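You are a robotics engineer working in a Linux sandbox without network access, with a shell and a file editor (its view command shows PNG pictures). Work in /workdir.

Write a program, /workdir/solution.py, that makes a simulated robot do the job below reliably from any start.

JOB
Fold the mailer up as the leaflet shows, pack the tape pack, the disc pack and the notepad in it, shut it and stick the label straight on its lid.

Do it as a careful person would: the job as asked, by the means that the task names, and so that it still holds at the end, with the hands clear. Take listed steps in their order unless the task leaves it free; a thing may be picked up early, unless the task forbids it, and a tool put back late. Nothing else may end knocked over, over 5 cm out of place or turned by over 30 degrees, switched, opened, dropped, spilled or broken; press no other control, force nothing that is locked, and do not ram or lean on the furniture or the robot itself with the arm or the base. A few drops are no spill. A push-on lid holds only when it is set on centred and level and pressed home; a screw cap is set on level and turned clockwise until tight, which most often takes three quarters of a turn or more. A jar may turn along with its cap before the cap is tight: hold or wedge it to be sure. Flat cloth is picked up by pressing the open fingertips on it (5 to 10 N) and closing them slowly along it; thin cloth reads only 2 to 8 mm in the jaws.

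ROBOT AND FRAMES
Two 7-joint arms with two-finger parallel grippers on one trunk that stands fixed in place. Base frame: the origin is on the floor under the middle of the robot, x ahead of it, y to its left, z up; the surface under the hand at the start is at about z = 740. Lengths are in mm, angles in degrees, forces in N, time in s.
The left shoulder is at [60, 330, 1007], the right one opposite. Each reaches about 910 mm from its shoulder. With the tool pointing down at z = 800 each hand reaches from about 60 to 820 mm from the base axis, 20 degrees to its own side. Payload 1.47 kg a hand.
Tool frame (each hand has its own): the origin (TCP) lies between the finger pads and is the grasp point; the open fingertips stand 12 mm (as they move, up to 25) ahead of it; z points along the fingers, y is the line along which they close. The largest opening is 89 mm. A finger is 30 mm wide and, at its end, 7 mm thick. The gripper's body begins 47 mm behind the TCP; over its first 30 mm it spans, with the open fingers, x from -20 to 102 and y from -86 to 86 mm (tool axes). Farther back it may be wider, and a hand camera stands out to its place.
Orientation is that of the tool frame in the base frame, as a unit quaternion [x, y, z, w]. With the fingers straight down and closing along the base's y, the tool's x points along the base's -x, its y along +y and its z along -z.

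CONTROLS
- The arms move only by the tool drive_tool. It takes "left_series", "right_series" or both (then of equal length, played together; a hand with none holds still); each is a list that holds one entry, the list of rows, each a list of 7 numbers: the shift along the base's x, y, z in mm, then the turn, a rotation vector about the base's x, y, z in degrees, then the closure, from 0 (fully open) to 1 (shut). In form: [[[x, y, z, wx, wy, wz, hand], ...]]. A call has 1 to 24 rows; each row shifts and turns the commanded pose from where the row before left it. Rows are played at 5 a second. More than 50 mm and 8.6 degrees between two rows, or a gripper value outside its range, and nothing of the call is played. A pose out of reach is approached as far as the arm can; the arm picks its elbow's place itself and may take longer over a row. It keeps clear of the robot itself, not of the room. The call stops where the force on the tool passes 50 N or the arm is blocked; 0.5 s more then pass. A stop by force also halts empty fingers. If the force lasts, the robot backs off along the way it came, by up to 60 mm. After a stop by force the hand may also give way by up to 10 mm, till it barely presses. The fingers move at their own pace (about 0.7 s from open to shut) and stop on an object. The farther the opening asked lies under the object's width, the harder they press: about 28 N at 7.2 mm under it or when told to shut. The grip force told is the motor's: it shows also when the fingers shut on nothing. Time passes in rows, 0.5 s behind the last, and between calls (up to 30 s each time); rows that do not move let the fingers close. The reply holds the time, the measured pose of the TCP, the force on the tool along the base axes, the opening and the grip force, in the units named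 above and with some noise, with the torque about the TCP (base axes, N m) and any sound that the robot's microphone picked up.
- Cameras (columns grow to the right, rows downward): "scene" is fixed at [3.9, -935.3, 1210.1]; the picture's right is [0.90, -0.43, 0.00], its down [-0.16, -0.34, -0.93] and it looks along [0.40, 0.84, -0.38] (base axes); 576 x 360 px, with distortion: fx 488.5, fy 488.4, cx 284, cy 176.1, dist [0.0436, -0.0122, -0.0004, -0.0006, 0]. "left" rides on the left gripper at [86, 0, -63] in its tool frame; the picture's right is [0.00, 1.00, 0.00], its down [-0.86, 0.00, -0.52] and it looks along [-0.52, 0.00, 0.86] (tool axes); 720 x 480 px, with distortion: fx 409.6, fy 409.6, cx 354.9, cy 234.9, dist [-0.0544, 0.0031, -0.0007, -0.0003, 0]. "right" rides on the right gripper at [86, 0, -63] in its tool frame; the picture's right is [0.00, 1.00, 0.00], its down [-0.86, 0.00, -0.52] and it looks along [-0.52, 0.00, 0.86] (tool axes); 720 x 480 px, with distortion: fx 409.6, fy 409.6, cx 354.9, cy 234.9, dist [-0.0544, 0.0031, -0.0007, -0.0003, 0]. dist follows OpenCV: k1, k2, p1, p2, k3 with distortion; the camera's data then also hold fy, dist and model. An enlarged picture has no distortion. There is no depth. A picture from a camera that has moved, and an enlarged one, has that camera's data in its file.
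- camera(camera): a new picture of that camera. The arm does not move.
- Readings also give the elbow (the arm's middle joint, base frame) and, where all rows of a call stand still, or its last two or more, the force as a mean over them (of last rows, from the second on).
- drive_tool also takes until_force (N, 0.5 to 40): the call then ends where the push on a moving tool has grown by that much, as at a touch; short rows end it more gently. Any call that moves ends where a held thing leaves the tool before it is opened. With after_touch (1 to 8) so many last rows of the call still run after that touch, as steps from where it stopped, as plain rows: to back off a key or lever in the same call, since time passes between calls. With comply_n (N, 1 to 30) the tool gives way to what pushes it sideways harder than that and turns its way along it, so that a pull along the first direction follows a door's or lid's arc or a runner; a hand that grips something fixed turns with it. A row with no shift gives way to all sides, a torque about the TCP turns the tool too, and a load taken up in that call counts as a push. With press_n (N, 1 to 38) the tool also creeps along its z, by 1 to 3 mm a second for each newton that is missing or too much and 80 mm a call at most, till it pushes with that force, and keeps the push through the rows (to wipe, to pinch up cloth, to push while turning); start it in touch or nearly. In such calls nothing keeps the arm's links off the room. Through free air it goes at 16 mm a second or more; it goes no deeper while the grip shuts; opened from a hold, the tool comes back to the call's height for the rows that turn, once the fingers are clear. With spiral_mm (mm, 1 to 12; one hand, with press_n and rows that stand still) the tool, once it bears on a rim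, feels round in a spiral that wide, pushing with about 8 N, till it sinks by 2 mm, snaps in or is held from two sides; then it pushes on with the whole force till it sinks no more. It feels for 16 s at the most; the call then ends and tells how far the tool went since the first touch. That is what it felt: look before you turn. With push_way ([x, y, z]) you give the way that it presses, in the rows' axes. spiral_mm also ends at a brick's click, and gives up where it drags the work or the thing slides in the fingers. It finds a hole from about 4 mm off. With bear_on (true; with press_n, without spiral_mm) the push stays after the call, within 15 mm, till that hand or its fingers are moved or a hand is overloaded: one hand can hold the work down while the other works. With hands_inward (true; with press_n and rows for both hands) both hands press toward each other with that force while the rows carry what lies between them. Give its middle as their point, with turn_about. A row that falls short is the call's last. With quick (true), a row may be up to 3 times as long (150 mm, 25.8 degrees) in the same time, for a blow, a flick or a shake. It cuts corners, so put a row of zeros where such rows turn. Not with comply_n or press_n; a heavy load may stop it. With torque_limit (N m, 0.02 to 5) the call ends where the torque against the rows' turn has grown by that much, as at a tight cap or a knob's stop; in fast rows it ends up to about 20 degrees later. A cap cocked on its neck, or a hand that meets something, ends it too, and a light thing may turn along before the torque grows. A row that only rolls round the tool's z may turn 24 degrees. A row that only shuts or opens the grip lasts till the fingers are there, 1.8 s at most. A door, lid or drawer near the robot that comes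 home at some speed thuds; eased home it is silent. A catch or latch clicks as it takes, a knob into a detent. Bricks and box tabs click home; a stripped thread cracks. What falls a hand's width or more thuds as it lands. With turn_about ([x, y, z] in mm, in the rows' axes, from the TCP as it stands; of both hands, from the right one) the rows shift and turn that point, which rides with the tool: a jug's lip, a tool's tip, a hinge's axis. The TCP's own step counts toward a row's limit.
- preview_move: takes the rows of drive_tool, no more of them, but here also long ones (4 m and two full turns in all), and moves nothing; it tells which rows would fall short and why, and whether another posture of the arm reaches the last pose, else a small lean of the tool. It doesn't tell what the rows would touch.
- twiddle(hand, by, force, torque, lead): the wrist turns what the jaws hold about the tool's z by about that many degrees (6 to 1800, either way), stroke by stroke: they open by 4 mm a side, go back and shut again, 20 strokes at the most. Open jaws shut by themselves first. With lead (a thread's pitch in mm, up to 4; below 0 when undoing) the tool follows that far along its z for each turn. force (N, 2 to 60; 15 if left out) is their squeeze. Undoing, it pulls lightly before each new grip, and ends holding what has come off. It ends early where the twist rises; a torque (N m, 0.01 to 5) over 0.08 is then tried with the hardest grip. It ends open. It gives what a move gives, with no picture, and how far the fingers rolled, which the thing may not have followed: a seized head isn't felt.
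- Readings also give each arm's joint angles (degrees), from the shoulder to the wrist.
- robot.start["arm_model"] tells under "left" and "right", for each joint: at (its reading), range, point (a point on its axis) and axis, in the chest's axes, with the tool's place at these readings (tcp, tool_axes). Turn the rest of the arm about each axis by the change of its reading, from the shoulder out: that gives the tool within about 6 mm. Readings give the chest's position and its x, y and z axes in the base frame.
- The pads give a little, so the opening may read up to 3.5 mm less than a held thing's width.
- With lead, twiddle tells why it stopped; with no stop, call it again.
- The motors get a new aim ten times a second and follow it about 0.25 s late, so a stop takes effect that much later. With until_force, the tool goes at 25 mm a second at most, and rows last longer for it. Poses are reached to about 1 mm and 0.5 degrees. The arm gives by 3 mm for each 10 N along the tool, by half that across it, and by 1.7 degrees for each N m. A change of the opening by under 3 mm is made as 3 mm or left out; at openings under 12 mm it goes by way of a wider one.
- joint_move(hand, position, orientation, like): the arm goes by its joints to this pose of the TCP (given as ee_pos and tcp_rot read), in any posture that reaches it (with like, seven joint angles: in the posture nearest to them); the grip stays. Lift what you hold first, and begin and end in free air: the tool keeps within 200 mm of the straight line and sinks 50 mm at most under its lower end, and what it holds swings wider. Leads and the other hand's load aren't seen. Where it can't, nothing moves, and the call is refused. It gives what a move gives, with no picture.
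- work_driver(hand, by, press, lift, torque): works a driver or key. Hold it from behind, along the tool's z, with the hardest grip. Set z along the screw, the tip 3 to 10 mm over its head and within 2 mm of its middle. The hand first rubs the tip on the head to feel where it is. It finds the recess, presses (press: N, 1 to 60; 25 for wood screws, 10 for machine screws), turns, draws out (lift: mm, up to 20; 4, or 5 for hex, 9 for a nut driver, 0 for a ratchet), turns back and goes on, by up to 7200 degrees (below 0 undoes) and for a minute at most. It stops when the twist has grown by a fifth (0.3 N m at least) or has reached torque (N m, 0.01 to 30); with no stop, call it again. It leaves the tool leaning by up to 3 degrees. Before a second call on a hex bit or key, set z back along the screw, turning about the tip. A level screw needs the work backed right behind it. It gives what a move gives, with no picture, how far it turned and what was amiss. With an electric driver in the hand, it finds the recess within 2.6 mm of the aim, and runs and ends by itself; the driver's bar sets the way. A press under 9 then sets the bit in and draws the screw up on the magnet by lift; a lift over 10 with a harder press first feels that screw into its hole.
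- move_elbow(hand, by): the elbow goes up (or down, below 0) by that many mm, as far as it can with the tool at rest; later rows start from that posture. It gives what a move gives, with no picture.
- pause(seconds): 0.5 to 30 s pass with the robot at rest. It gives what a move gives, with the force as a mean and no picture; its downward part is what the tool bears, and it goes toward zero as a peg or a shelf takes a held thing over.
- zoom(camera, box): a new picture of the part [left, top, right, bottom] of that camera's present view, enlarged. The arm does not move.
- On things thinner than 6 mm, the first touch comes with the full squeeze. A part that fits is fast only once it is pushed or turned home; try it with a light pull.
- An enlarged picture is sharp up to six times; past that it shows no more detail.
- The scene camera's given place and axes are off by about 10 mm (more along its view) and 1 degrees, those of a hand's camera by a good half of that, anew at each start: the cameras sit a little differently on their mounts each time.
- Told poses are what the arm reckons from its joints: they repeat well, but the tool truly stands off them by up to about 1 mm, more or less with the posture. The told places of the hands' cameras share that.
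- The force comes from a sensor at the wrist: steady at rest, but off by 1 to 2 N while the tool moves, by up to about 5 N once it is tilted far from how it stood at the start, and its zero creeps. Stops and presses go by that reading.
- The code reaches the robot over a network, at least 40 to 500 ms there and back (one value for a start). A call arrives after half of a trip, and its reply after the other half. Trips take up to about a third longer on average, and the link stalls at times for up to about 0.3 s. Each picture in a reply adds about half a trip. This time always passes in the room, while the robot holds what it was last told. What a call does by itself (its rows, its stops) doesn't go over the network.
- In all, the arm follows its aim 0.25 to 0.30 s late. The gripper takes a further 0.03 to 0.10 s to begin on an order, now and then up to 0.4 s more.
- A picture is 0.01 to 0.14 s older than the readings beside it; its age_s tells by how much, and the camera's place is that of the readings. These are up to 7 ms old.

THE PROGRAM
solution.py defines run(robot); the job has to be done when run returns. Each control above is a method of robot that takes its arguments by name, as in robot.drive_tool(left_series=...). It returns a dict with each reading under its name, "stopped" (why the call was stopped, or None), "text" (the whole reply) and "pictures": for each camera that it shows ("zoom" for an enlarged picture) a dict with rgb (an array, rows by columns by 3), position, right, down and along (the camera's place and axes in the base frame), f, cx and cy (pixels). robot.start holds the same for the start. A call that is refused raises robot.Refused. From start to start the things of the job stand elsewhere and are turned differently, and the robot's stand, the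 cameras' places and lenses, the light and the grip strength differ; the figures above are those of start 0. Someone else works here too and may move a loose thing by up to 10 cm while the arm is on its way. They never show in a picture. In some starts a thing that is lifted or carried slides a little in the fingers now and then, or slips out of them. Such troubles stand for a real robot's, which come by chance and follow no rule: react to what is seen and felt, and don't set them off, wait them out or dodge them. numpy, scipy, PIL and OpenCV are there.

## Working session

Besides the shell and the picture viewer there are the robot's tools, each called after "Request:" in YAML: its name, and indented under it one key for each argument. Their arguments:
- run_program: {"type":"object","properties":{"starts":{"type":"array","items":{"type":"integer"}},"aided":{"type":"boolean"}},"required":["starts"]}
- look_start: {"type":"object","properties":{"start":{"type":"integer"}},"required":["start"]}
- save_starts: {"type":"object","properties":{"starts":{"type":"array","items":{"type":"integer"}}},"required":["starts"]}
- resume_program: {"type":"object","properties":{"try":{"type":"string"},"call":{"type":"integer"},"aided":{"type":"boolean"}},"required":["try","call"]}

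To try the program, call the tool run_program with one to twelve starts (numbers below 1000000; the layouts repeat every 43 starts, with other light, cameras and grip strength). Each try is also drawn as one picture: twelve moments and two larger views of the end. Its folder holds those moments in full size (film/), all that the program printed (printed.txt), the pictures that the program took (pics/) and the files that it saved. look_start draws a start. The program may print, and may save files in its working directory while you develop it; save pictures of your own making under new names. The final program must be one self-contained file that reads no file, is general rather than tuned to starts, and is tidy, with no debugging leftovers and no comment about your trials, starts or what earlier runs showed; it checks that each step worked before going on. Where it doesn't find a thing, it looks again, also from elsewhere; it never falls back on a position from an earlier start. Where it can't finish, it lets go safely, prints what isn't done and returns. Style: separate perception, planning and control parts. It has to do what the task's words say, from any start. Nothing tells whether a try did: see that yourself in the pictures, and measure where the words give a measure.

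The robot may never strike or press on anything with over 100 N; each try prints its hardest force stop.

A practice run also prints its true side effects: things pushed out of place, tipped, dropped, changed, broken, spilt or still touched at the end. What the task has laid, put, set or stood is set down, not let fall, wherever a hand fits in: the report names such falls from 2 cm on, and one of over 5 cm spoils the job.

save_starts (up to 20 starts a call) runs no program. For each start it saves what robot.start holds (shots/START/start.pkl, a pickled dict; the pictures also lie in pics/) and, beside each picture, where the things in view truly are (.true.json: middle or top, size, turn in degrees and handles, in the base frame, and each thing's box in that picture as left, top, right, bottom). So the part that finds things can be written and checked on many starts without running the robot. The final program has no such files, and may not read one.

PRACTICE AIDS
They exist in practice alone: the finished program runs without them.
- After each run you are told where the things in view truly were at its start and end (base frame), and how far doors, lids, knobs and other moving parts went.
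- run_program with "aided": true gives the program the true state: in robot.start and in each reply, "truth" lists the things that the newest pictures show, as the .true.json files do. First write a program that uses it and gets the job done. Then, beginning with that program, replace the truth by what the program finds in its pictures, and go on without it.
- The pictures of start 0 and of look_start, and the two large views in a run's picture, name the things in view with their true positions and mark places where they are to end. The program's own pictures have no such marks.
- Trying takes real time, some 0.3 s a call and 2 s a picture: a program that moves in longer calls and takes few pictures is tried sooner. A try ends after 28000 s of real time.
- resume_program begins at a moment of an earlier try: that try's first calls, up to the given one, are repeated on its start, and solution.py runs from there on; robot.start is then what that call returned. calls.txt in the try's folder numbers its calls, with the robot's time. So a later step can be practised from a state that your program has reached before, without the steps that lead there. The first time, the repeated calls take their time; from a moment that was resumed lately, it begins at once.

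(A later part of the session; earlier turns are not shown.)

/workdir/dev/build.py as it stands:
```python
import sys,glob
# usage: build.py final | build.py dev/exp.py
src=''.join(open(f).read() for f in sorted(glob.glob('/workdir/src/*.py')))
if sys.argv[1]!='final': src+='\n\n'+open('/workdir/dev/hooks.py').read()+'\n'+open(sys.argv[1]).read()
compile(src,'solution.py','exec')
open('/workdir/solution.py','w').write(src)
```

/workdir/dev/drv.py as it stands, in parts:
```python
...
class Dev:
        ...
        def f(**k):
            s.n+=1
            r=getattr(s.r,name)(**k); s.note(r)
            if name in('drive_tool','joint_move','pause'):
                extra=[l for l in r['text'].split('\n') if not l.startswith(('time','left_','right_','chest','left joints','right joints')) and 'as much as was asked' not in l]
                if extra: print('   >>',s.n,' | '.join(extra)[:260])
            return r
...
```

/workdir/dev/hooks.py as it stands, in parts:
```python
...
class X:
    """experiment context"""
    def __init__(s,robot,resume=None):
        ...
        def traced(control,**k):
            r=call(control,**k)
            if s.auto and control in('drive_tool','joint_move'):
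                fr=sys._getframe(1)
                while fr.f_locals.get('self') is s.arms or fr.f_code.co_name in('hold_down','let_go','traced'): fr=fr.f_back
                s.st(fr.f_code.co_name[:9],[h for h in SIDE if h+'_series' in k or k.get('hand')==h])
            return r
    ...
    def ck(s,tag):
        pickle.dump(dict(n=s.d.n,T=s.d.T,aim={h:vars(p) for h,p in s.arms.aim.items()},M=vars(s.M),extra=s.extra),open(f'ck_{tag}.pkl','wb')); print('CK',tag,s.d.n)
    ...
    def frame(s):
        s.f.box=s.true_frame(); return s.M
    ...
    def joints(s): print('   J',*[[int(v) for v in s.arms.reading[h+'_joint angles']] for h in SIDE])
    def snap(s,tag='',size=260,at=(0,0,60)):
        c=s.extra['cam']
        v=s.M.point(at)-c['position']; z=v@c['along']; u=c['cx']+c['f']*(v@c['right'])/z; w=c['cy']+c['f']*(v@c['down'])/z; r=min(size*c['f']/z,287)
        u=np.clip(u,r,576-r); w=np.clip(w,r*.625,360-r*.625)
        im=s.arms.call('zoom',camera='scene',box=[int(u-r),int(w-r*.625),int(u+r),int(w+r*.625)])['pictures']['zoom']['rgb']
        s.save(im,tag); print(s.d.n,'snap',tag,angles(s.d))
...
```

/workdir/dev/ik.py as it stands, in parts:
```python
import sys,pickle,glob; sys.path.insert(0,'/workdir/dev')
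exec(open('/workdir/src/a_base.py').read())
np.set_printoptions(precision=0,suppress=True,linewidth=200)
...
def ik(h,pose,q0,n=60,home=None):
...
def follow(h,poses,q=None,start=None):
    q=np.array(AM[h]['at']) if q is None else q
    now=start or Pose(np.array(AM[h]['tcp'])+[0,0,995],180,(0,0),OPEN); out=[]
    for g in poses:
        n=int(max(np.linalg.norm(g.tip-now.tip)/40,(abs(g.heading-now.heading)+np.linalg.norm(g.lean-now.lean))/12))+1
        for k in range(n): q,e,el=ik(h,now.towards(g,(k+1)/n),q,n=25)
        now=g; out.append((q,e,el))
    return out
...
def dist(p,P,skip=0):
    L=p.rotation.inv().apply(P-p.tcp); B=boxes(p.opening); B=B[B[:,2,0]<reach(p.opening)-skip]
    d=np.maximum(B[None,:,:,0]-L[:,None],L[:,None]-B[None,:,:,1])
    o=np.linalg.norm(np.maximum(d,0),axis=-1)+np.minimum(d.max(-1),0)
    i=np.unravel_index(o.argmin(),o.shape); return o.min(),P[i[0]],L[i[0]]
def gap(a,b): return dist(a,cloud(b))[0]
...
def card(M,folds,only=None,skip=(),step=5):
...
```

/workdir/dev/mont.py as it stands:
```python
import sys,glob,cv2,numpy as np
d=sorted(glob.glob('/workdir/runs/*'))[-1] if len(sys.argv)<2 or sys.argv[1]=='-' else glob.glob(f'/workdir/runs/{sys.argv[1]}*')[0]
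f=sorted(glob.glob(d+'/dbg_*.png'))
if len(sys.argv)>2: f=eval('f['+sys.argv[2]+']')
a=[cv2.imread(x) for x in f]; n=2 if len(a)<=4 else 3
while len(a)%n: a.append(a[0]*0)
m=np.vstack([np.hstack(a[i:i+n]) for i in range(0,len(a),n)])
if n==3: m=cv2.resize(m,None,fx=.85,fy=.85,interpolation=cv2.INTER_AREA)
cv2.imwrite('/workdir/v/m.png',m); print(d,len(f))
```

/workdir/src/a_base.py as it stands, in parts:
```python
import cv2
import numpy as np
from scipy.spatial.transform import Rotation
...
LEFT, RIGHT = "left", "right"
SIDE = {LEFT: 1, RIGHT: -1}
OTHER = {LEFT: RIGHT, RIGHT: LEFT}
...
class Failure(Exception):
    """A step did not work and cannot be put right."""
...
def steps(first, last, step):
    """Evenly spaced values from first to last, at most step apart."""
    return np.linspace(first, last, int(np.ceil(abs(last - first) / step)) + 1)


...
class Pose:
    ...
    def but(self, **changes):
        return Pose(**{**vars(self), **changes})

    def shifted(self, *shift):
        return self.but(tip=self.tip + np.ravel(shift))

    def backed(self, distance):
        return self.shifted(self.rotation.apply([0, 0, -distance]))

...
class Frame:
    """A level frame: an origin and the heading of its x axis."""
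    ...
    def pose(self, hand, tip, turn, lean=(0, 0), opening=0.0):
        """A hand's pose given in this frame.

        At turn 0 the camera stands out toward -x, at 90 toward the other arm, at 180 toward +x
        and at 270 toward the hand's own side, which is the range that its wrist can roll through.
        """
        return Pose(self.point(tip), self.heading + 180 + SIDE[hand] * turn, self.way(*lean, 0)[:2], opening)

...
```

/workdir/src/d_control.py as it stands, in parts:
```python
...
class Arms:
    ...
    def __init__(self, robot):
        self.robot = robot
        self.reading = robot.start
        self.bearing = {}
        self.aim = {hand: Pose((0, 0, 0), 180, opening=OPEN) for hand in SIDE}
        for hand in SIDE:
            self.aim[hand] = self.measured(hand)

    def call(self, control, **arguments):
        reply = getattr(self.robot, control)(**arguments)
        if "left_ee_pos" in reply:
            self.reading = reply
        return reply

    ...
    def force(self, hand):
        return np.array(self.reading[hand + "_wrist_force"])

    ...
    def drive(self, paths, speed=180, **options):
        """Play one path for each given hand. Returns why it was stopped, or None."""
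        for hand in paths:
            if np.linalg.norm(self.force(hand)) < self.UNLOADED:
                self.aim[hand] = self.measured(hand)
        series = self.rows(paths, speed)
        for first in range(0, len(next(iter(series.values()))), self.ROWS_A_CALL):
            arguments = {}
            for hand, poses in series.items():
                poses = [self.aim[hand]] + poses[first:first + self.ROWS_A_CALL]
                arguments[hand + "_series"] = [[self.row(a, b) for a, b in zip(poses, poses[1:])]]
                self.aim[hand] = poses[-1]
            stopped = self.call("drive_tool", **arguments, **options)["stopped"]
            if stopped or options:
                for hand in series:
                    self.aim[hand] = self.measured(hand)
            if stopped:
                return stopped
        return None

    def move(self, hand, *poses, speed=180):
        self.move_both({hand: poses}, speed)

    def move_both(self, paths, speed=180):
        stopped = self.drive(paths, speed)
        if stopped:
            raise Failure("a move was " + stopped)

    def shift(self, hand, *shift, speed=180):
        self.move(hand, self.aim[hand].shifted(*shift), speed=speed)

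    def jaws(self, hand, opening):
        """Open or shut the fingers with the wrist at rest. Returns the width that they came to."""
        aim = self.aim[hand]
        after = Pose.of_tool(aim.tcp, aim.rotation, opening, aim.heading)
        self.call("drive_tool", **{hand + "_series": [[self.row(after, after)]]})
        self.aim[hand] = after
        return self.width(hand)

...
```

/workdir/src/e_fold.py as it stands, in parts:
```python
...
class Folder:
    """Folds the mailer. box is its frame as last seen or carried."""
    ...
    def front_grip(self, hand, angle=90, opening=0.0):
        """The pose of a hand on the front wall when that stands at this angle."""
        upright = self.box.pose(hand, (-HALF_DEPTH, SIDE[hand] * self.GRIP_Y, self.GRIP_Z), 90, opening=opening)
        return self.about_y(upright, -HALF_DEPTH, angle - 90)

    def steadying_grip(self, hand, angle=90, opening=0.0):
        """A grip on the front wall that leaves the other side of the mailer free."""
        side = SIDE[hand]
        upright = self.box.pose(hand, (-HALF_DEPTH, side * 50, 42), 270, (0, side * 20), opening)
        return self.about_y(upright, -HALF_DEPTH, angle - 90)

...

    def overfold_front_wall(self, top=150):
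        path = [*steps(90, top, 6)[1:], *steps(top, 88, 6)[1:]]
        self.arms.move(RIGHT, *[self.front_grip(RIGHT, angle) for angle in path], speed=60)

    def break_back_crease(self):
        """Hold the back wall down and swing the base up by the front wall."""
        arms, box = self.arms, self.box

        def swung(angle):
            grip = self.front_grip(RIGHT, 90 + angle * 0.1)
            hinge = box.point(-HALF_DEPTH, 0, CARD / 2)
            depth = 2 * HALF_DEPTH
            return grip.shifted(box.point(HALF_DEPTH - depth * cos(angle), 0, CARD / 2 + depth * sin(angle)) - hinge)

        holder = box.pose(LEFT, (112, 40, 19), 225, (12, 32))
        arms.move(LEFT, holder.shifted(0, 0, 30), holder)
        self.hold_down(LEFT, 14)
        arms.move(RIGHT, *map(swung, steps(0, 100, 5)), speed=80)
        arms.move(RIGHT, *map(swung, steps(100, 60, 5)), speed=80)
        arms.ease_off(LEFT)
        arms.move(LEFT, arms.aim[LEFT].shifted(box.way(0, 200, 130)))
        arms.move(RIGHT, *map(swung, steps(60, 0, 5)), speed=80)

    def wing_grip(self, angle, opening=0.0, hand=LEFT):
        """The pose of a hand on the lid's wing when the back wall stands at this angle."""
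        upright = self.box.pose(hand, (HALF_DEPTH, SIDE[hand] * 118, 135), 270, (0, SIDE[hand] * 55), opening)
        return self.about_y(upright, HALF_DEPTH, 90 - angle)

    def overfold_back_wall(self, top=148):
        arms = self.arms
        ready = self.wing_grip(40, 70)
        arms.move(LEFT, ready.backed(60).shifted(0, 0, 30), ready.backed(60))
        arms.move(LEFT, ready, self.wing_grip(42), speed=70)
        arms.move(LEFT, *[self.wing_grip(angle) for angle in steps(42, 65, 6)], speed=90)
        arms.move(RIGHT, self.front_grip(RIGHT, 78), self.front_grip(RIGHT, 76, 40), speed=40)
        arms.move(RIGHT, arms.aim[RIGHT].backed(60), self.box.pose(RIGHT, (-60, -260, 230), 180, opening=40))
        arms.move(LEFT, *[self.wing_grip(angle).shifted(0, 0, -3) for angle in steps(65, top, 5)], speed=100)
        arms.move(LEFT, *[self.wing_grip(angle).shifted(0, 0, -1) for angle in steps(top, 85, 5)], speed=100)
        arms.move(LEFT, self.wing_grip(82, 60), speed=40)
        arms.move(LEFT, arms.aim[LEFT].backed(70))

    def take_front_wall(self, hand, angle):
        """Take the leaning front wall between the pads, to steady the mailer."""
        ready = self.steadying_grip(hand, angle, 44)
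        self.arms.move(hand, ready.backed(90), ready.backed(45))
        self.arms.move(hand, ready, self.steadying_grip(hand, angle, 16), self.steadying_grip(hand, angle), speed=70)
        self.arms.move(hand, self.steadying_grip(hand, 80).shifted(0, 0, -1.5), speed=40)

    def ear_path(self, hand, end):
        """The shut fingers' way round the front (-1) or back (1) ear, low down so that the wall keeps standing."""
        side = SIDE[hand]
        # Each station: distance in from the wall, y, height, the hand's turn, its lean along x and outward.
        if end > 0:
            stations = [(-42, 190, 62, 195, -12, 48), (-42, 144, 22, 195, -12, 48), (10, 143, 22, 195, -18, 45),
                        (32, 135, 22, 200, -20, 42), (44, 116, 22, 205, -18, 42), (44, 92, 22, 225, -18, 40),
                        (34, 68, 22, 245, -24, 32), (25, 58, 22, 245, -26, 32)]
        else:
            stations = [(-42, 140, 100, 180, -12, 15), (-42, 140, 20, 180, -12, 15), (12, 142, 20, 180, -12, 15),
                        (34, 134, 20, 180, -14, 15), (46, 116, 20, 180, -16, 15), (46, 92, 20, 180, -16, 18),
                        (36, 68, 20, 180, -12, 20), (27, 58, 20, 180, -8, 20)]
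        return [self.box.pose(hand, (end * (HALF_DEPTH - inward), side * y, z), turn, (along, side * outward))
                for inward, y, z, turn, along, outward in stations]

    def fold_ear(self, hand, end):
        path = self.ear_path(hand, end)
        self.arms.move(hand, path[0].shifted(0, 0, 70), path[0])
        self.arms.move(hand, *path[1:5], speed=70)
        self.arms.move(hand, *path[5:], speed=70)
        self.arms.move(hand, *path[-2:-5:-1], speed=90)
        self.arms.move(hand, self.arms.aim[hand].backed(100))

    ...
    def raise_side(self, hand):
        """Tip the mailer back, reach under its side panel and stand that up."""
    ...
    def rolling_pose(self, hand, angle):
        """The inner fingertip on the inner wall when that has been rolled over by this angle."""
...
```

Request:
resume_program:
  try: "runs/025_start5"
  call: 41
  aided: true

```text
start 5: the program ran to its end; ended at 254 s after 47 calls; force stops 0; side effects: parcel left inner is still touched; picture: runs/027_start5/film.png
truly, at the start (base frame, mm): mailer middle [486.0, -121.0, 741.0], turned -93.0 degrees; tape pack middle [420.0, 291.0, 756.0], turned -91.0 degrees; mailer inside top [490.0, -121.0, 743.0], turned -93.0 degrees; disc pack middle [520.0, 284.0, 756.0], turned -98.0 degrees; notepad middle [620.0, 277.0, 756.0], turned -89.0 degrees; label middle [393.0, -451.0, 815.0], turned -116.0 degrees; mailer right front ear middle [382.0, -243.0, 741.0], turned to -0.0 degrees (shut 90.0, open 0.0); mailer front wall middle [388.0, -115.0, 741.0], turned to 0.0 degrees (shut 90.0, open 0.0); mailer right outer wall middle [477.0, -261.0, 741.0], turned to 0.0 degrees (shut 90.0, open 0.0); mailer right wall top middle [475.0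, -300.0, 741.0], turned to 0.0 degrees (shut 90.0, open 0.0); mailer right inner wall middle [473.0, -340.0, 741.0], turned to 0.0 degrees (shut 90.0, open 0.0); mailer right back ear middle [575.0, -254.0, 741.0], turned to 0.0 degrees (shut 90.0, open 0.0); mailer back wall middle [584.0, -127.0, 741.0], turned to -0.0 degrees (shut 90.0, open 0.0); mailer left front ear middle [397.0, 12.0, 741.0], turned to -0.0 degrees (shut 90.0, open 0.0); goods board middle [520.0, 284.0, 744.0], turned -94.0 degrees; mailer left inner wall middle [498.0, 98.0, 741.0], turned to 0.0 degrees (shut 90.0, open 0.0)
truly, at the end (base frame, mm): mailer middle [443.0, -106.0, 742.0], turned -90.0 degrees; mailer inside top [447.0, -106.0, 743.0], turned -90.0 degrees; disc pack middle [520.0, 284.0, 756.0], turned -98.0 degrees; notepad middle [620.0, 277.0, 756.0], turned -89.0 degrees; label middle [393.0, -451.0, 815.0], turned -116.0 degrees; mailer left inner wall middle [442.0, 113.0, 741.0], turned to 0.3 degrees (shut 90.0, open 0.0); mailer left wall top middle [442.0, 74.0, 741.0], turned to -0.3 degrees (shut 90.0, open 0.0); mailer front wall middle [380.0, -107.0, 778.0], turned to 87.0 degrees (shut 90.0, open 0.0); mailer left outer wall middle [442.0, 34.0, 742.0], turned to -0.0 degrees (shut 90.0, open 0.0); mailer left front ear middle [375.0, 21.0, 776.0], turned to -9.6 degrees (shut 90.0, open 0.0); mailer right front ear middle [375.0, -234.0, 776.0], turned to -9.6 degrees (shut 90.0, open 0.0); mailer left back ear middle [533.0, 22.0, 762.0], turned to 0.0 degrees (shut 90.0, open 0.0); mailer right outer wall middle [443.0, -246.0, 742.0], turned to 0.0 degrees (shut 90.0, open 0.0); mailer back wall middle [534.0, -106.0, 763.0], turned to 35.2 degrees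 (shut 90.0, open 0.0); mailer right wall top middle [444.0, -286.0, 742.0], turned to 0.1 degrees (shut 90.0, open 0.0); mailer left lid wing middle [613.0, 14.0, 818.0], turned to 0.2 degrees (shut 90.0, open 0.0)
truly, parts that move: mailer right front ear turns from 90 (shut) to 0 (open) degrees: -0 at the start, -21.9 to -0 on the way, -9.6 at the end; mailer front wall turns from 90 (shut) to 0 (open) degrees: 0 at the start, 0 to 145.8 on the way, 87 at the end; mailer right outer wall turns from 90 (shut) to 0 (open) degrees: 0 at the start, 0 to 0.1 on the way, 0 at the end; mailer right wall top turns from 90 (shut) to 0 (open) degrees: 0 at the start, 0 to 0.1 on the way, 0.1 at the end; mailer right inner wall turns from 90 (shut) to 0 (open) degrees: 0 at the start, 0 to 0 on the way, 0 at the end; mailer right back ear turns from 90 (shut) to 0 (open) degrees: 0 at the start, 0 to 0.1 on the way, 0 at the end; mailer back wall turns from 90 (shut) to 0 (open) degrees: -0 at the start, -0 to 35.7 on the way, 35.2 at the end; mailer left front ear turns from 90 (shut) to 0 (open) degrees: -0 at the start, -21.9 to -0 on the way, -9.6 at the end
135 0 max 132.4 132.4 F [-1.9  1.2  2.8] [-1.9  1.2  2.8] ear -1.0 rest 72.0 72.2
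135 0 max 131.6 131.6 F [-1.5  1.3  3.4] [-1.5  1.3  3.4] ear -1.0 rest 72.2 72.2
135 0 max 132.3 132.3 F [-1.8  1.2  3.3] [-1.8  1.2  3.3] ear -1.0 rest 72.9 72.9
135 20 max 131.2 131.4 F [-1.6  0.6  2.7] [-1.5  0.6  2.6] ear -1.0 rest 74.1 74.1
146 0 max 139.2 139.2 F [-6.8 -1.  10.3] [-6.8 -1.  10.3] ear -4.0 rest 76.8 76.8
146 0 max 139.0 139.0 F [-5.3 -0.8 10.2] [-5.3 -0.8 10.2] ear -3.9 rest 78.4 78.4
146 20 max 139.1 141.1 F [-5.8 -0.6 10.5] [-3.3 -0.2  6.9] ear -3.9 rest 84.1 84.1
146 0 max 138.8 138.8 F [-4.7 -1.4  9.6] [-4.7 -1.4  9.6] ear -3.6 rest 84.1 84.1
152 0 max 140.9 140.9 F [-9.6 -2.8 18.2] [-9.6 -2.8 18.2] ear -6.1 rest 84.2 84.2
152 0 max 140.9 140.9 F [-9.9 -2.  18.8] [-9.9 -2.  18.8] ear -6.0 rest 84.3 84.3
152 20 max 140.9 145.8 F [-10.   -3.   18.5] [-3.9 -0.9  9.3] ear -5.9 rest 87.0 87.0
```

```bash
cd /workdir
cat > dev/t1.py <<'E'
exec(open('/workdir/dev/ik.py').read())
exec(open('/workdir/src/e_fold.py').read())
M=Frame((440,-100,740),0); f=Folder(None,M)
for B in (70,85,90):
  for end in (1,-1):
    P=card(M,{'back':B,'front':85},only=['back','lid','flap','left wing','front'])
    print(B,end,[int(dist(p,P)[0]) for p in f.ear_path(LEFT,end)])
for h in SIDE:
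  for end in (1,-1):
    r=follow(h,f.ear_path(h,end)); print(h,end,[int(e) for q,e,el in r],r[-1][0],[int(gap(p,f.steadying_grip(OTHER[h],85))) for p in f.ear_path(h,end)])
  print(h,follow(h,[f.steadying_grip(h,85)]))
E
python3 dev/t1.py
```

```text
70 1 [44, 11, 39, 44, 39, 34, 2, 6]
70 -1 [50, 36, 11, 12, 11, 8, 2, -1]
85 1 [42, 12, 19, 29, 32, 20, 2, 6]
85 -1 [50, 36, 11, 12, 4, 3, 2, -1]
90 1 [47, 17, 15, 21, 22, 13, 2, 1]
90 -1 [50, 36, 11, 2, -5, -5, -3, -1]
left 1 [0, 0, 0, 0, 0, 0, 0, 0] [ 47.  25.  -3. 122. 144.   9. -33.] [260, 224, 197, 179, 157, 136, 105, 98]
left -1 [0, 0, 0, 0, 0, 0, 0, 0] [ 15.  20.  29. 139.   3.   4.  39.] [136, 146, 147, 139, 122, 102, 82, 74]
left [(array([ 28.,  13.,  22., 140.,  25.,  11., 113.]), np.float64(0.0016550496080281352), array([ 149.,  261., 1282.]))]
right 1 [0, 0, 0, 0, 0, 0, 0, 0] [118. -70. -95. 150.  60. -40.  -7.] [260, 224, 197, 179, 157, 136, 105, 98]
right -1 [0, 0, 0, 0, 0, 0, 0, 0] [115. -14. -94. 159.  23.   6.  -4.] [136, 146, 147, 139, 122, 102, 82, 74]
right [(array([ 48.,  -8., -22., 160.,  43.,  19.,  75.]), np.float64(0.022471908664878047), array([  81., -336., 1304.]))]
```

```bash
cd /workdir; cat > dev/t1.py <<'E'
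exec(open('/workdir/dev/ik.py').read())
exec(open('/workdir/src/e_fold.py').read())
M=Frame((440,-100,740),0); f=Folder(None,M)
P=card(M,{'back':90,'front':87},only=['back','lid','flap','left wing'])
Q=card(M,{'back':90,'front':87},only=['front'])
E=card(M,{'back':85,'left back ear':85},only=['left back ear'])
st=[(-42,140,100),(-42,140,20),(12,142,20),(34,134,20),(46,116,20),(46,92,20),(36,68,20),(30,60,20)]
for turn in (180,205,225,245,270):
 for lean in ((-12,15),(-18,20),(-5,25),(-12,30)):
  ps=[M.pose(LEFT,(-61.5+i,y,z),turn,lean) for i,y,z in st]
  print(turn,lean,'lid',min(int(dist(p,P)[0]) for p in ps),'front',[int(dist(p,Q)[0]) for p in ps[1:]],'bear',min(int(dist(p,E)[0]) for p in ps),'gap',min(int(gap(p,f.steadying_grip(RIGHT,85))) for p in ps[-2:]))
E
python3 dev/t1.py
```

```text
180 (-12, 15) lid -11 front [39, 12, 12, 14, 11, 0, 0] bear 9 gap 69
180 (-18, 20) lid -2 front [43, 18, 9, 10, 3, -3, -4] bear 10 gap 74
180 (-5, 25) lid -14 front [38, 25, 25, 27, 21, 7, 1] bear 8 gap 83
180 (-12, 30) lid -11 front [43, 30, 24, 23, 13, 0, -4] bear 9 gap 88
205 (-12, 15) lid -8 front [28, 17, 24, 22, 10, 0, -6] bear 11 gap 60
205 (-18, 20) lid 0 front [38, 19, 24, 19, 6, -3, -10] bear 11 gap 70
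205 (-5, 25) lid -9 front [33, 29, 33, 34, 23, 2, -1] bear 10 gap 77
205 (-12, 30) lid 0 front [43, 30, 33, 33, 18, -2, -4] bear 10 gap 86
225 (-12, 15) lid 15 front [29, 27, 31, 23, 6, -7, -12] bear 10 gap 60
225 (-18, 20) lid 26 front [39, 27, 31, 23, 4, -8, -14] bear 10 gap 69
225 (-5, 25) lid 21 front [33, 29, 34, 32, 19, 1, -5] bear 4 gap 80
225 (-12, 30) lid 34 front [44, 29, 34, 31, 17, -2, -7] bear 8 gap 86
245 (-12, 15) lid 34 front [28, 29, 31, 19, 4, -12, -11] bear 7 gap 61
245 (-18, 20) lid 42 front [38, 29, 32, 21, 1, -14, -13] bear 8 gap 71
245 (-5, 25) lid 23 front [35, 29, 33, 31, 13, -6, -13] bear 6 gap 79
245 (-12, 30) lid 34 front [44, 30, 33, 30, 12, -6, -13] bear 7 gap 88
270 (-12, 15) lid 39 front [41, 28, 27, 10, -7, -8, -8] bear 12 gap 64
270 (-18, 20) lid 45 front [43, 28, 29, 13, -3, -13, -11] bear 13 gap 73
270 (-5, 25) lid 31 front [41, 29, 32, 24, 1, -9, -9] bear 3 gap 82
270 (-12, 30) lid 39 front [43, 29, 32, 25, 4, -13, -13] bear 8 gap 87
```

```bash
cd /workdir; python3 - <<'E'
s=open('src/d_control.py').read()
s=s.replace('''    def jaws(self, hand, opening):''','''    def wait(self, seconds):
        self.call("pause", seconds=seconds)

    def jaws(self, hand, opening):''')
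open('src/d_control.py','w').write(s)
s=open('src/e_fold.py').read()
a=s.index('    def overfold_front_wall'); b=s.index('    def break_back_crease')
s=s[:a]+'''    def overfold_front_wall(self, top=152):
        """Hold the wall folded well over until its crease has set, so that it springs back to upright."""
        self.arms.move(RIGHT, *[self.front_grip(RIGHT, angle) for angle in steps(90, top, 6)], speed=60)
        self.arms.wait(12)
        self.arms.move(RIGHT, *[self.front_grip(RIGHT, angle) for angle in steps(top, 88, 6)], speed=60)

'''+s[b:]
s=s.replace("self.front_grip(RIGHT, 78), self.front_grip(RIGHT, 76, 40)","self.front_grip(RIGHT, 86), self.front_grip(RIGHT, 85, 40)")
s=s.replace('''speed=100)
        arms.move(LEFT, *[self.wing_grip(angle).shifted(0, 0, -1) for angle in steps(top, 85, 5)], speed=100)
        arms.move(LEFT, self.wing_grip(82, 60), speed=40)''','''speed=100)
        arms.wait(6)
        arms.move(LEFT, *[self.wing_grip(angle).shifted(0, 0, -1) for angle in steps(top, 85, 5)], speed=100)
        arms.move(LEFT, self.wing_grip(82, 60), speed=40)''')
s=s.replace('''self.steadying_grip(hand, 80).shifted(0, 0, -1.5), speed=40)
''','''self.steadying_grip(hand, 87).shifted(0, 0, -1.5), speed=40)

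    def leave_front_wall(self, hand):
        self.arms.move(hand, self.steadying_grip(hand, 87), self.steadying_grip(hand, 85, 36), speed=40)
        self.arms.move(hand, self.arms.aim[hand].backed(90))
''')
a=s.index('            stations = [(-42, 140, 100'); b=s.index('        return [self.box.pose(hand, (end *')
s=s[:a]+'''            stations = [(-42, 140, 100, 225, -10, 20), (-42, 140, 20, 225, -10, 20), (12, 146, 20, 225, -8, 22),
                        (36, 138, 20, 225, -6, 25), (48, 118, 20, 225, -5, 25), (48, 96, 20, 225, -5, 25),
                        (44, 83, 20, 225, -5, 25), (39, 72, 20, 225, -4, 25)]
'''+s[b:]
s=s.replace('''        self.arms.move(hand, *path[5:], speed=70)
''','''        self.arms.move(hand, *path[5:], speed=70)
        self.arms.wait(3)
''')
open('src/e_fold.py','w').write(s)
s=open('dev/hooks.py').read()
s=s.replace("control in('drive_tool','joint_move')","control in('drive_tool','joint_move','pause')")
open('dev/hooks.py','w').write(s)
E
cat > dev/exp.py <<'E'
def run(robot):
    x=X(robot,('020','back')); a=x.arms; f=x.f
    f.overfold_front_wall(); f.overfold_back_wall(); x.snap('walls'); x.frame(); x.ck('walls')
    f.take_front_wall(LEFT,84)
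    a.move(RIGHT,a.aim[RIGHT].but(opening=0))
    f.fold_ear(RIGHT,1); x.joints(); f.fold_ear(RIGHT,-1); x.snap('rears'); x.joints()
    f.leave_front_wall(LEFT); x.frame()
    a.move(LEFT,f.box.pose(LEFT,(0,220,200),225,(0,30)))
    f.take_front_wall(RIGHT,84)
    f.fold_ear(LEFT,1); f.fold_ear(LEFT,-1); x.snap('ears'); x.ck('ears')
    f.raise_side(LEFT); x.ck('raised')
    a.move(LEFT,*[f.rolling_pose(LEFT,t) for t in steps(0,90,7)[1:]],speed=50); x.ck('r90')
    f.leave_front_wall(RIGHT)
    B=x.d.T['mailer back wall']['now']
    ready=f.wing_grip(B,70,RIGHT)
    a.move(RIGHT,ready.backed(70).shifted(0,0,30),ready.backed(70))
    a.move(RIGHT,ready,f.wing_grip(B,0,RIGHT),*[f.wing_grip(t,0,RIGHT) for t in steps(B,90,5)],speed=70); x.snap('wing'); x.ck('wing')
    for t0,t1 in ((90,130),(130,150),(150,165),(165,178)):
        a.move(LEFT,*[f.rolling_pose(LEFT,t) for t in steps(t0,t1,7)[1:]],speed=50)
        if np.linalg.norm(a.force(LEFT))>25: break
    else: a.jaws(LEFT,0)
    x.snap('shut',200); x.ck('shut')
E
python3 dev/build.py dev/exp.py
```

```text
(no output)
```

Request:
resume_program:
  try: "runs/020_start5"
  call: 35
  aided: true

```text
start 5: the program crashed; ended at 223 s after 64 calls; force stops 0; side effects: parcel right dust is still touched; parcel left side is still touched; parcel left inner is still touched; picture: runs/028_start5/film.png
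truly, at the start (base frame, mm): mailer middle [486.0, -121.0, 741.0], turned -93.0 degrees; tape pack middle [420.0, 291.0, 756.0], turned -91.0 degrees; mailer inside top [490.0, -121.0, 743.0], turned -93.0 degrees; disc pack middle [520.0, 284.0, 756.0], turned -98.0 degrees; notepad middle [620.0, 277.0, 756.0], turned -89.0 degrees; label middle [393.0, -451.0, 815.0], turned -116.0 degrees; mailer right front ear middle [382.0, -243.0, 741.0], turned to -0.0 degrees (shut 90.0, open 0.0); mailer front wall middle [388.0, -115.0, 741.0], turned to 0.0 degrees (shut 90.0, open 0.0); mailer right outer wall middle [477.0, -261.0, 741.0], turned to 0.0 degrees (shut 90.0, open 0.0); mailer right wall top middle [475.0, -300.0, 741.0], turned to 0.0 degrees (shut 90.0, open 0.0); mailer right inner wall middle [473.0, -340.0, 741.0], turned to 0.0 degrees (shut 90.0, open 0.0); mailer right back ear middle [575.0, -254.0, 741.0], turned to 0.0 degrees (shut 90.0, open 0.0); mailer back wall middle [584.0, -127.0, 741.0], turned to -0.0 degrees (shut 90.0, open 0.0); mailer left front ear middle [397.0, 12.0, 741.0], turned to -0.0 degrees (shut 90.0, open 0.0); goods board middle [520.0, 284.0, 744.0], turned -94.0 degrees; mailer left inner wall middle [498.0, 98.0, 741.0], turned to 0.0 degrees (shut 90.0, open 0.0)
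truly, at the end (base frame, mm): mailer middle [439.0, -105.0, 742.0], turned -91.0 degrees; tape pack middle [420.0, 291.0, 756.0], turned -91.0 degrees; mailer inside top [443.0, -105.0, 743.0], turned -91.0 degrees; disc pack middle [520.0, 284.0, 756.0], turned -98.0 degrees; notepad middle [620.0, 277.0, 756.0], turned -89.0 degrees; label middle [393.0, -451.0, 815.0], turned -116.0 degrees; mailer left wall top middle [441.0, -5.0, 814.0], turned to 99.3 degrees (shut 90.0, open 0.0); mailer left inner wall middle [441.0, -28.0, 783.0], turned to 48.2 degrees (shut 90.0, open 0.0); mailer right lid wing middle [498.0, -225.0, 875.0], turned to -0.0 degrees (shut 90.0, open 0.0); mailer left outer wall middle [441.0, -2.0, 778.0], turned to 90.3 degrees (shut 90.0, open 0.0); mailer left front ear middle [406.0, -4.0, 778.0], turned to 90.0 degrees (shut 90.0, open 0.0); mailer left back ear middle [475.0, -6.0, 777.0], turned to 90.0 degrees (shut 90.0, open 0.0); mailer left lid wing middle [503.0, 13.0, 875.0], turned to 1.4 degrees (shut 90.0, open 0.0); mailer front wall middle [375.0, -103.0, 778.0], turned to 87.0 degrees (shut 90.0, open 0.0); mailer back wall middle [501.0, -106.0, 778.0], turned to 89.2 degrees (shut 90.0, open 0.0); mailer right back ear middle [471.0, -209.0, 777.0], turned to 83.6 degrees (shut 90.0, open 0.0)
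truly, parts that move: mailer right front ear turns from 90 (shut) to 0 (open) degrees: -0 at the start, -28.4 to 145.4 on the way, 81.6 at the end; mailer front wall turns from 90 (shut) to 0 (open) degrees: 0 at the start, 0 to 148.5 on the way, 87 at the end; mailer right outer wall turns from 90 (shut) to 0 (open) degrees: 0 at the start, 0 to 0.4 on the way, 0.2 at the end; mailer right wall top turns from 90 (shut) to 0 (open) degrees: 0 at the start, 0 to 0 on the way, 0 at the end; mailer right inner wall turns from 90 (shut) to 0 (open) degrees: 0 at the start, 0 to 0 on the way, 0 at the end; mailer right back ear turns from 90 (shut) to 0 (open) degrees: 0 at the start, -5.9 to 148.3 on the way, 83.6 at the end; mailer back wall turns from 90 (shut) to 0 (open) degrees: -0 at the start, -0 to 144.3 on the way, 89.2 at the end; mailer left front ear turns from 90 (shut) to 0 (open) degrees: -0 at the start, -28.4 to 146.7 on the way, 90 at the end
L(18,116,22)F(0,1,0)w0 B?76 lBE=84 M(2,0,1) 0 t0
78 fold_ear L(-11,182,92)F(0,1,0)w0  M(1,0,2) 0 t0
79 fold_ear L(-103,140,100)F(0,1,0)w0 B=76 lLW?1 M(1,0,1) 0 t0
80 fold_ear L(-13,118,19)F(-1,2,0)w0 B?76 lFE=83 lLW=1 M(2,-1,2) -1 t0
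81 fold_ear L(-23,72,21)F(1,2,0)w0 B=75 lFE=147 lLW?1 M(2,-1,1) -1 t0
82 fold_ear  lFE=146 M(1,0,1) 0 t0
83 fold_ear L(-14,117,21)F(0,1,0)w0 B?75 lFE=85 lLW=1 M(1,0,2) 0 t0
84 fold_ear L(-21,160,110)F(0,1,0)w0 lFE=83 M(1,0,2) 0 t0
85 snap ears B?75 F=87 lBE=84 lFE=83 lLW=1 rBE=84 rFE=82
CK ears 85
86 raise_sid L(-30,279,134)F(0,1,0)w0 B=75 lBE?84 lLW?1 M(1,0,1) 0 t0
87 raise_sid R(-37,-51,88)F(0,0,2)w3 B=72 F=88 M(5,-1,26) 0 t23
88 raise_sid L(-29,239,14)F(0,1,0)w0 B=71 lIW=2 lOW=3 lWT=2 M(6,-1,26) 0 t23
89 raise_sid R(-63,-49,42)F(1,1,3)w3 F=87 lIW=6 lOW=12 lWT=6 M(1,2,2) 0 t0
90 raise_sid L(-19,209,89)F(0,1,-1)w0 B?71 lBE=84 lIW=7 lOW=40 lWT=8 M(1,2,2) 0 t0
91 raise_sid L(-7,116,125)F(0,2,0)w0 lBE=87 lFE=89 lIW=6 lLW=1 lOW=84 lWT=7 M(1,2,1) 0 t0
CK raised 91
92 run L(-6,80,78)F(0,-1,3)w65 lBE=94 lIW=38 lOW=88 lWT=55 M(0,2,1) 0 t0
CK r90 92
93 leave_fro R(-65,-49,42)F(1,1,1)w36 lBE=93 M(0,2,1) 0 t0
94 leave_fro R(-71,-80,126)F(1,1,1)w36 B=71 lIW=39 rBE?84 M(0,2,1) 0 t0
95 run R(119,-176,165)F(1,2,2)w70 rFE?82 M(0,2,1) 0 t0
96 run R(60,-118,135)F(1,2,2)w3 B=89 lBE=90 lIW=37 lOW=89 Lid=1 M(-1,3,2) -1 t0
97 snap wing B=89 F=87 lBE=90 lFE=89 lIW=37 lLW=1 lOW=89 lWT=55 Lid=1 rBE?84 rFE?82
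CK wing 97
98 run L(-5,84,45)F(0,1,2)w47 lFE=90 lIW=38 lOW=90 lWT=89 Lid?1 rBE=84 M(0,2,2) -1 t0
   >> 99 stopped in row 3 (left hand): the held thing left the tool; the commanded pose is now the measured one
99 run L(-6,90,35)F(0,1,1)w33 lIW=48 lWT=99 M(0,1,2) 0 t0
Traceback (most recent call last):
  File "solution.py", line 544, in run
    a.move(LEFT,*[f.rolling_pose(LEFT,t) for t in steps(t0,t1,7)[1:]],speed=50)
    ~~~~~~^^^^^^^^^^^^^^^^^^^^^^^^^^^^^^^^^^^^^^^^^^^^^^^^^^^^^^^^^^^^^^^^^^^^^
  File "solution.py", line 264, in move
    self.move_both({hand: poses}, speed)
    ~~~~~~~~~~~~~~^^^^^^^^^^^^^^^^^^^^^^
  File "solution.py", line 269, in move_both
    raise Failure("a move was " + stopped)
<run_path>.Failure: a move was stopped in row 3 (left hand): the held thing left the tool; the commanded pose is now the measured one
```

```bash
cd /workdir; head -48 runs/028_start5/printed.txt | cut -c1-150
python3 - <<'E'
s=open('src/d_control.py').read()
a=s.index('    def move_both'); b=s.index('    def shift(')
s=s[:a]+'''    def move_both(self, paths, speed=180):
        """Play the paths to their ends. Card that springs off the pads stops a call, but does no harm."""
        stopped = self.drive(paths, speed)
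        for _ in range(4):
            if not stopped or "left the tool" not in stopped:
                break
            stopped = self.drive(self.unplayed, speed)
        if stopped:
            raise Failure("a move was " + stopped)

'''+s[b:]
s=s.replace('''            if stopped:
                return stopped
        return None
''','''            if stopped:
                row = re.search(r"in row (\\d+)", stopped)
                played = first + int(row.group(1)) - 1 if row else first
                self.unplayed = {hand: poses[min(played, len(poses) - 1):] for hand, poses in series.items()}
                return stopped
        return None
''').replace("        self.bearing = {}\n","        self.bearing = {}\n        self.unplayed = {}\n")
open('src/d_control.py','w').write(s)
s=open('src/a_base.py').read()
s=s.replace('import cv2\n','import re\n\nimport cv2\n',1)
open('src/a_base.py','w').write(s)
E
cat > dev/exp.py <<'E'
def run(robot):
    x=X(robot,('028','wing')); a=x.arms; f=x.f
    for t0,t1 in ((90,130),(130,150),(150,165),(165,178)):
        a.move(LEFT,*[f.rolling_pose(LEFT,t) for t in steps(t0,t1,7)[1:]],speed=50)
        if np.linalg.norm(a.force(LEFT))>25: break
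    else: a.jaws(LEFT,0)
    x.snap('shut',200); x.ck('shut')
    a.jaws(LEFT,40); x.snap('open',200); a.jaws(LEFT,0)
E
python3 dev/build.py dev/exp.py
```

```text
36 overfold_ R(-19,-27,28)F(-2,0,16)w8 B=35 F=142 lFE=-8 rFE=-8 M(12,-3,1) 0 t0
37 overfold_  F=148 lFE=-28 rFE=-28 M(9,-4,3) 0 t2
38 overfold_ R(-63,-28,48)F(0,1,1)w3 F=85 lFE=-13 rFE=-13 M(0,-5,5) 0 t3
39 overfold_ L(190,167,110)F(0,1,0)w70  M(0,-5,4) 0 t3
40 overfold_ L(161,118,91)F(0,2,0)w3 B=44 F=86 M(0,-5,4) 0 t3
41 overfold_ L(118,119,123)F(2,2,0)w3 B=66 Lid=2 M(-1,-5,5) 0 t2
42 overfold_ R(-66,-27,49)F(0,1,1)w40 B=62 F=85 M(-2,-7,2) 1 t1
43 overfold_ R(-60,-261,230)F(0,1,1)w40 F?85 rFE?-13 M(-2,-6,2) 0 t1
44 overfold_ L(-49,117,76)F(3,3,10)w4 B=140 F=85 lBE=-5 lLW=3 Lid=11 M(-1,-8,1) -1 t0
45 overfold_  B=144 lBE=-18 lLW=2 Lid=6 M(-1,-8,1) -1 t0
46 overfold_ L(73,118,135)F(0,0,3)w3 B=86 F?85 lBE=-6 M(-1,-6,3) -1 t1
47 overfold_ L(80,118,134)F(0,1,0)w60 B=82 M(-1,-6,1) -1 t0
48 overfold_ L(85,175,174)F(0,1,0)w60 B?82 M(-1,-6,1) -1 t0
49 snap walls B?82 F?85 lBE=-6 lFE=-13 lLW=2 rFE?-13
CK walls 49
50 take_fron L(-70,65,84)F(0,1,0)w44 B=82 F=85 rFE=-13 M(0,0,1) 0 t0
51 take_fron L(-65,51,43)F(-1,2,3)w3 B=81 F=84 M(1,0,1) 0 t0
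52 take_fron L(-63,50,43)F(-1,1,5)w3 B=80 F=87 M(1,0,1) 0 t0
53 run R(-55,-255,230)F(0,1,1)w0  M(1,0,2) 0 t0
54 fold_ear R(104,-190,61)F(1,3,2)w0 lBE?-6 lLW?2 rBE=-6 rFE?-13 M(1,0,1) 0 t0
55 fold_ear R(18,-116,22)F(1,2,2)w0 B=92 rBE=85 rFE=-13 M(0,0,2) 0 t0
56 fold_ear R(37,-58,22)F(1,2,2)w0 B=76 rBE=148 M(2,1,1) 0 t0
57 fold_ear   M(2,1,2) 0 t0
58 fold_ear R(18,-116,22)F(1,3,2)w0 rBE=84 M(1,0,2) 0 t0
59 fold_ear R(-10,-182,92)F(1,2,3)w0  M(1,0,1) 0 t0
   J [41, 12, 8, 136, 34, 16, 105] [44, -17, -61, 156, 53, 37, -34]
60 fold_ear R(-103,-140,100)F(1,2,2)w0 lBE=-6 rBE?84 M(1,0,2) 0 t0
61 fold_ear R(-13,-118,20)F(0,0,2)w0 lBE?-6 rBE=84 rFE=82 M(2,2,1) 1 t0
62 fold_ear R(-23,-72,21)F(1,0,1)w0 rFE=145 M(1,1,2) 0 t0
63 fold_ear  rFE=144 M(0,1,2) 0 t0
64 fold_ear R(-14,-118,20)F(1,1,2)w0 rFE=84 M(0,1,1) 0 t0
65 fold_ear R(-22,-160,110)F(1,1,1)w0 rFE=82 M(0,0,2) 0 t0
66 snap rears B=76 F=87 lBE?-6 lFE=-13 lLW?2 rBE=84 rFE=82
   J [41, 12, 8, 136, 34, 16, 105] [33, -19, -36, 153, 21, 39, 27]
67 leave_fro L(-65,50,42)F(0,1,0)w36  M(0,0,1) 0 t0
68 leave_fro L(-72,81,126)F(0,0,0)w36 B?76 lLW=1 M(0,0,1) 0 t0
69 run L(0,220,200)F(0,1,0)w0 lFE?-13 M(0,0,1) 0 t0
70 take_fron R(-71,-65,83)F(0,1,1)w44 B=76 M(0,0,1) 0 t0
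71 take_fron R(-65,-50,43)F(0,1,2)w3 B=75 F=84 M(1,0,2) 0 t0
72 take_fron R(-62,-49,43)F(1,1,6)w3 F=87 M(2,1,2) 0 t0
73 fold_ear L(105,190,62)F(0,1,0)w0 lBE=-6 M(2,1,1) 0 t0
74 fold_ear L(16,115,22)F(0,2,0)w0 B?75 lBE=85 lFE=-13 M(1,1,2) 0 t0
75 fold_ear L(37,58,21)F(-1,2,0)w0 B=76 lBE=148 M(2,0,2) -1 t0
76 fold_ear  lBE=147 M(2,0,1) -1 t0
77 fold_ear L(18,116,22)F(0,1,0)w0 B?76 lBE=84 M(2,0,1) 0 t0
78 fold_ear L(-11,182,92)F(0,1,0)w0  M(1,0,2) 0 t0
79 fold_ear L(-103,140,100)F(0,1,0)w0 B=76 lLW?1 M(1,0,1) 0 t0
80 fold_ear L(-13,118,19)F(-1,2,0)w0 B?76 lFE=83 lLW=1 M(2,-1,2) -1 t0
```

Request:
resume_program:
  try: "runs/028_start5"
  call: 97
  aided: true

```text
start 5: the program ran to its end; ended at 229 s after 10 calls; force stops 0; side effects: parcel right dust is still touched; parcel left side is still touched; parcel left inner is still touched; picture: runs/029_start5/film.png
truly, at the start (base frame, mm): mailer middle [486.0, -121.0, 741.0], turned -93.0 degrees; tape pack middle [420.0, 291.0, 756.0], turned -91.0 degrees; mailer inside top [490.0, -121.0, 743.0], turned -93.0 degrees; disc pack middle [520.0, 284.0, 756.0], turned -98.0 degrees; notepad middle [620.0, 277.0, 756.0], turned -89.0 degrees; label middle [393.0, -451.0, 815.0], turned -116.0 degrees; mailer right front ear middle [382.0, -243.0, 741.0], turned to -0.0 degrees (shut 90.0, open 0.0); mailer front wall middle [388.0, -115.0, 741.0], turned to 0.0 degrees (shut 90.0, open 0.0); mailer right outer wall middle [477.0, -261.0, 741.0], turned to 0.0 degrees (shut 90.0, open 0.0); mailer right wall top middle [475.0, -300.0, 741.0], turned to 0.0 degrees (shut 90.0, open 0.0); mailer right inner wall middle [473.0, -340.0, 741.0], turned to 0.0 degrees (shut 90.0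, open 0.0); mailer right back ear middle [575.0, -254.0, 741.0], turned to 0.0 degrees (shut 90.0, open 0.0); mailer back wall middle [584.0, -127.0, 741.0], turned to -0.0 degrees (shut 90.0, open 0.0); mailer left front ear middle [397.0, 12.0, 741.0], turned to -0.0 degrees (shut 90.0, open 0.0); goods board middle [520.0, 284.0, 744.0], turned -94.0 degrees; mailer left inner wall middle [498.0, 98.0, 741.0], turned to 0.0 degrees (shut 90.0, open 0.0)
truly, at the end (base frame, mm): mailer middle [440.0, -104.0, 742.0], turned -91.0 degrees; tape pack middle [420.0, 291.0, 756.0], turned -91.0 degrees; mailer inside top [444.0, -104.0, 744.0], turned -91.0 degrees; disc pack middle [520.0, 284.0, 756.0], turned -98.0 degrees; notepad middle [620.0, 277.0, 756.0], turned -89.0 degrees; label middle [393.0, -451.0, 815.0], turned -116.0 degrees; mailer left inner wall middle [442.0, -17.0, 781.0], turned to 69.8 degrees (shut 90.0, open 0.0); mailer left wall top middle [442.0, -3.0, 815.0], turned to 93.8 degrees (shut 90.0, open 0.0); mailer left outer wall middle [442.0, 0.0, 779.0], turned to 89.3 degrees (shut 90.0, open 0.0); mailer right lid wing middle [498.0, -225.0, 875.0], turned to -0.1 degrees (shut 90.0, open 0.0); mailer left front ear middle [406.0, -3.0, 779.0], turned to 89.5 degrees (shut 90.0, open 0.0); mailer left back ear middle [476.0, -4.0, 778.0], turned to 89.5 degrees (shut 90.0, open 0.0); mailer left lid wing middle [503.0, 14.0, 876.0], turned to 1.4 degrees (shut 90.0, open 0.0); mailer front wall middle [376.0, -102.0, 778.0], turned to 87.0 degrees (shut 90.0, open 0.0); mailer back wall middle [501.0, -105.0, 779.0], turned to 89.7 degrees (shut 90.0, open 0.0); mailer right back ear middle [471.0, -208.0, 778.0], turned to 83.5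 degrees (shut 90.0, open 0.0)
truly, parts that move: mailer right front ear turns from 90 (shut) to 0 (open) degrees: -0 at the start, -28.4 to 145.4 on the way, 81.6 at the end; mailer front wall turns from 90 (shut) to 0 (open) degrees: 0 at the start, 0 to 148.5 on the way, 87 at the end; mailer right outer wall turns from 90 (shut) to 0 (open) degrees: 0 at the start, 0 to 0.4 on the way, 0.2 at the end; mailer right wall top turns from 90 (shut) to 0 (open) degrees: 0 at the start, 0 to 0 on the way, 0 at the end; mailer right inner wall turns from 90 (shut) to 0 (open) degrees: 0 at the start, 0 to 0 on the way, 0 at the end; mailer right back ear turns from 90 (shut) to 0 (open) degrees: 0 at the start, -5.9 to 148.3 on the way, 83.5 at the end; mailer back wall turns from 90 (shut) to 0 (open) degrees: -0 at the start, -0 to 144.3 on the way, 89.7 at the end; mailer left front ear turns from 90 (shut) to 0 (open) degrees: -0 at the start, -28.4 to 146.7 on the way, 89.5 at the end
98 run L(-5,84,45)F(0,1,3)w47 B=89 F=87 lBE=90 lFE=90 lIW=39 lLW=1 lOW=90 lWT=89 Lid?1 rBE=84 rFE?82 M(1,2,2) -1 t0
   >> 99 stopped in row 3 (left hand): the held thing left the tool; the commanded pose is now the measured one
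99 run L(-5,90,35)F(0,1,1)w33 B=90 lIW=48 lWT=99 M(0,2,2) -1 t0
100 run L(-4,90,34)F(-1,0,2)w33  M(1,1,2) -1 t0
101 run L(-5,93,32)F(-1,-1,6)w24 lIW=61 M(0,0,2) 0 t0
102 run L(-6,97,32)F(-1,-3,7)w22 lIW=65 lOW=89 lWT=98 M(0,3,2) 0 t0
103 run L(-6,97,32)F(0,-3,7)w22 lWT=97 M(0,3,2) 0 t0
104 snap shut B=90 F=87 lBE=90 lFE=90 lIW=65 lLW=1 lOW=89 lWT=97 Lid?1 rBE=84 rFE?82
CK shut 104
105 run L(-6,96,33)F(0,-1,1)w40 lIW=57 lWT=96 M(1,1,2) 0 t0
106 snap open B=90 F=87 lBE=90 lFE=90 lIW=57 lLW=1 lOW=89 lWT=96 Lid?1 rBE=84 rFE?82
107 run L(-6,96,33)F(0,0,0)w22 lIW=70 lWT=94 M(1,2,2) 0 t0
```

```bash
cd /workdir; python3 dev/mont.py 029; cat dev/grip.py | head -30
```

```text
/workdir/runs/029_start5 2
import sys; sys.path.insert(0,'/workdir/dev')
from lib import *
from rect import proj
outs=[]
for tag in ['g0_0','g0_1','g90_0','g90_0.5','g90_1']:
    z,last=pickle.load(open(f'runs/005_start0/{tag}.pkl','rb'))
    c=z['pictures']['right']
    z2,last=pickle.load(open(f'runs/005_start0/{tag}z.pkl','rb'))
    p=A(*last['left_ee_pos']); k=2.2
    X,Z=np.meshgrid(np.arange(-125,125,1/k),np.arange(230,-40,-1/k))
    P=p+X[...,None]*A(1,0,0)+Z[...,None]*A(0,0,1)
    uv=proj(c,P).astype(np.float32); out=cv2.remap(c['rgb'],uv[...,0],uv[...,1],cv2.INTER_CUBIC)
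    c=z2['pictures']['zoom']; uv=proj(c,P).astype(np.float32); im=cv2.remap(c['rgb'],uv[...,0],uv[...,1],cv2.INTER_CUBIC)
    m=(uv[...,0]>1)&(uv[...,0]<c['rgb'].shape[1]-2)&(uv[...,1]>1)&(uv[...,1]<c['rgb'].shape[0]-2); out[m]=im[m]
    out=np.ascontiguousarray((255*(out[...,::-1]/255.)**0.6).astype(np.uint8))
    for v in range(-120,125,20):
        cv2.line(out,(int((v+125)*k),0),(int((v+125)*k),2000),(255,255,0),1); cv2.putText(out,str(v),(int((v+125)*k)+2,15),0,.35,(0,0,255))
    for v in range(-20,230,20):
        cv2.line(out,(0,int((230-v)*k)),(2000,int((230-v)*k)),(255,255,0),1); cv2.putText(out,str(v),(2,int((230-v)*k)-2),0,.4,(0,0,255))
    outs.append(out)
outs.append(outs[0]*0)
cv2.imwrite('v/grip.png',np.vstack([np.hstack(outs[:3]),np.hstack(outs[3:])]))
```

View /workdir/v/m.png

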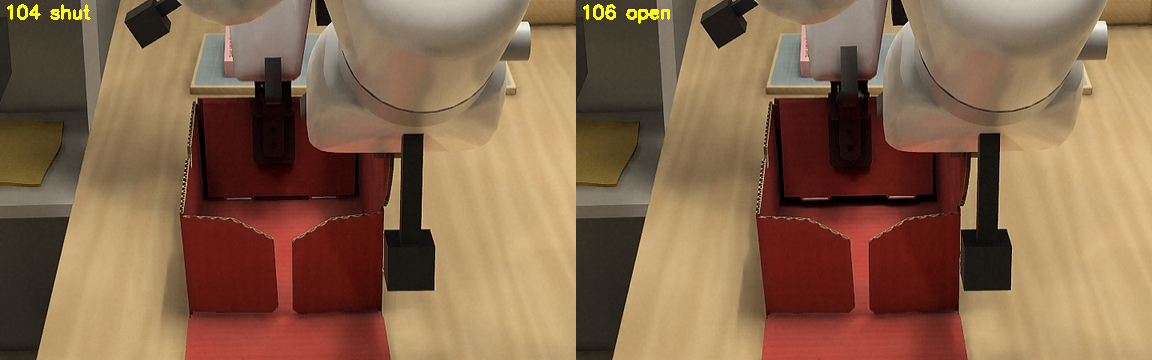

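```bash
cd /workdir; cat > dev/exp.py <<'E'
def run(robot):
    x=X(robot,('029','shut')); a=x.arms; f=x.f; M=f.box
    def P(y,z,o): return M.pose(LEFT,(-5,y,z),0,(0,0),o)
    a.move(LEFT,P(91,33,34),P(91,12,34),speed=40); x.ck('deep')
    for o in (26,20,14,0):
        a.move(LEFT,P(107-max(o,10)/2,12,o),speed=20); print(a.reading['left_grasp_force'])
    a.wait(3); x.snap('shut',200)
    a.jaws(LEFT,30); x.snap('open',200); x.ck('open')
E
python3 dev/build.py dev/exp.py
```

```text
(no output)
```

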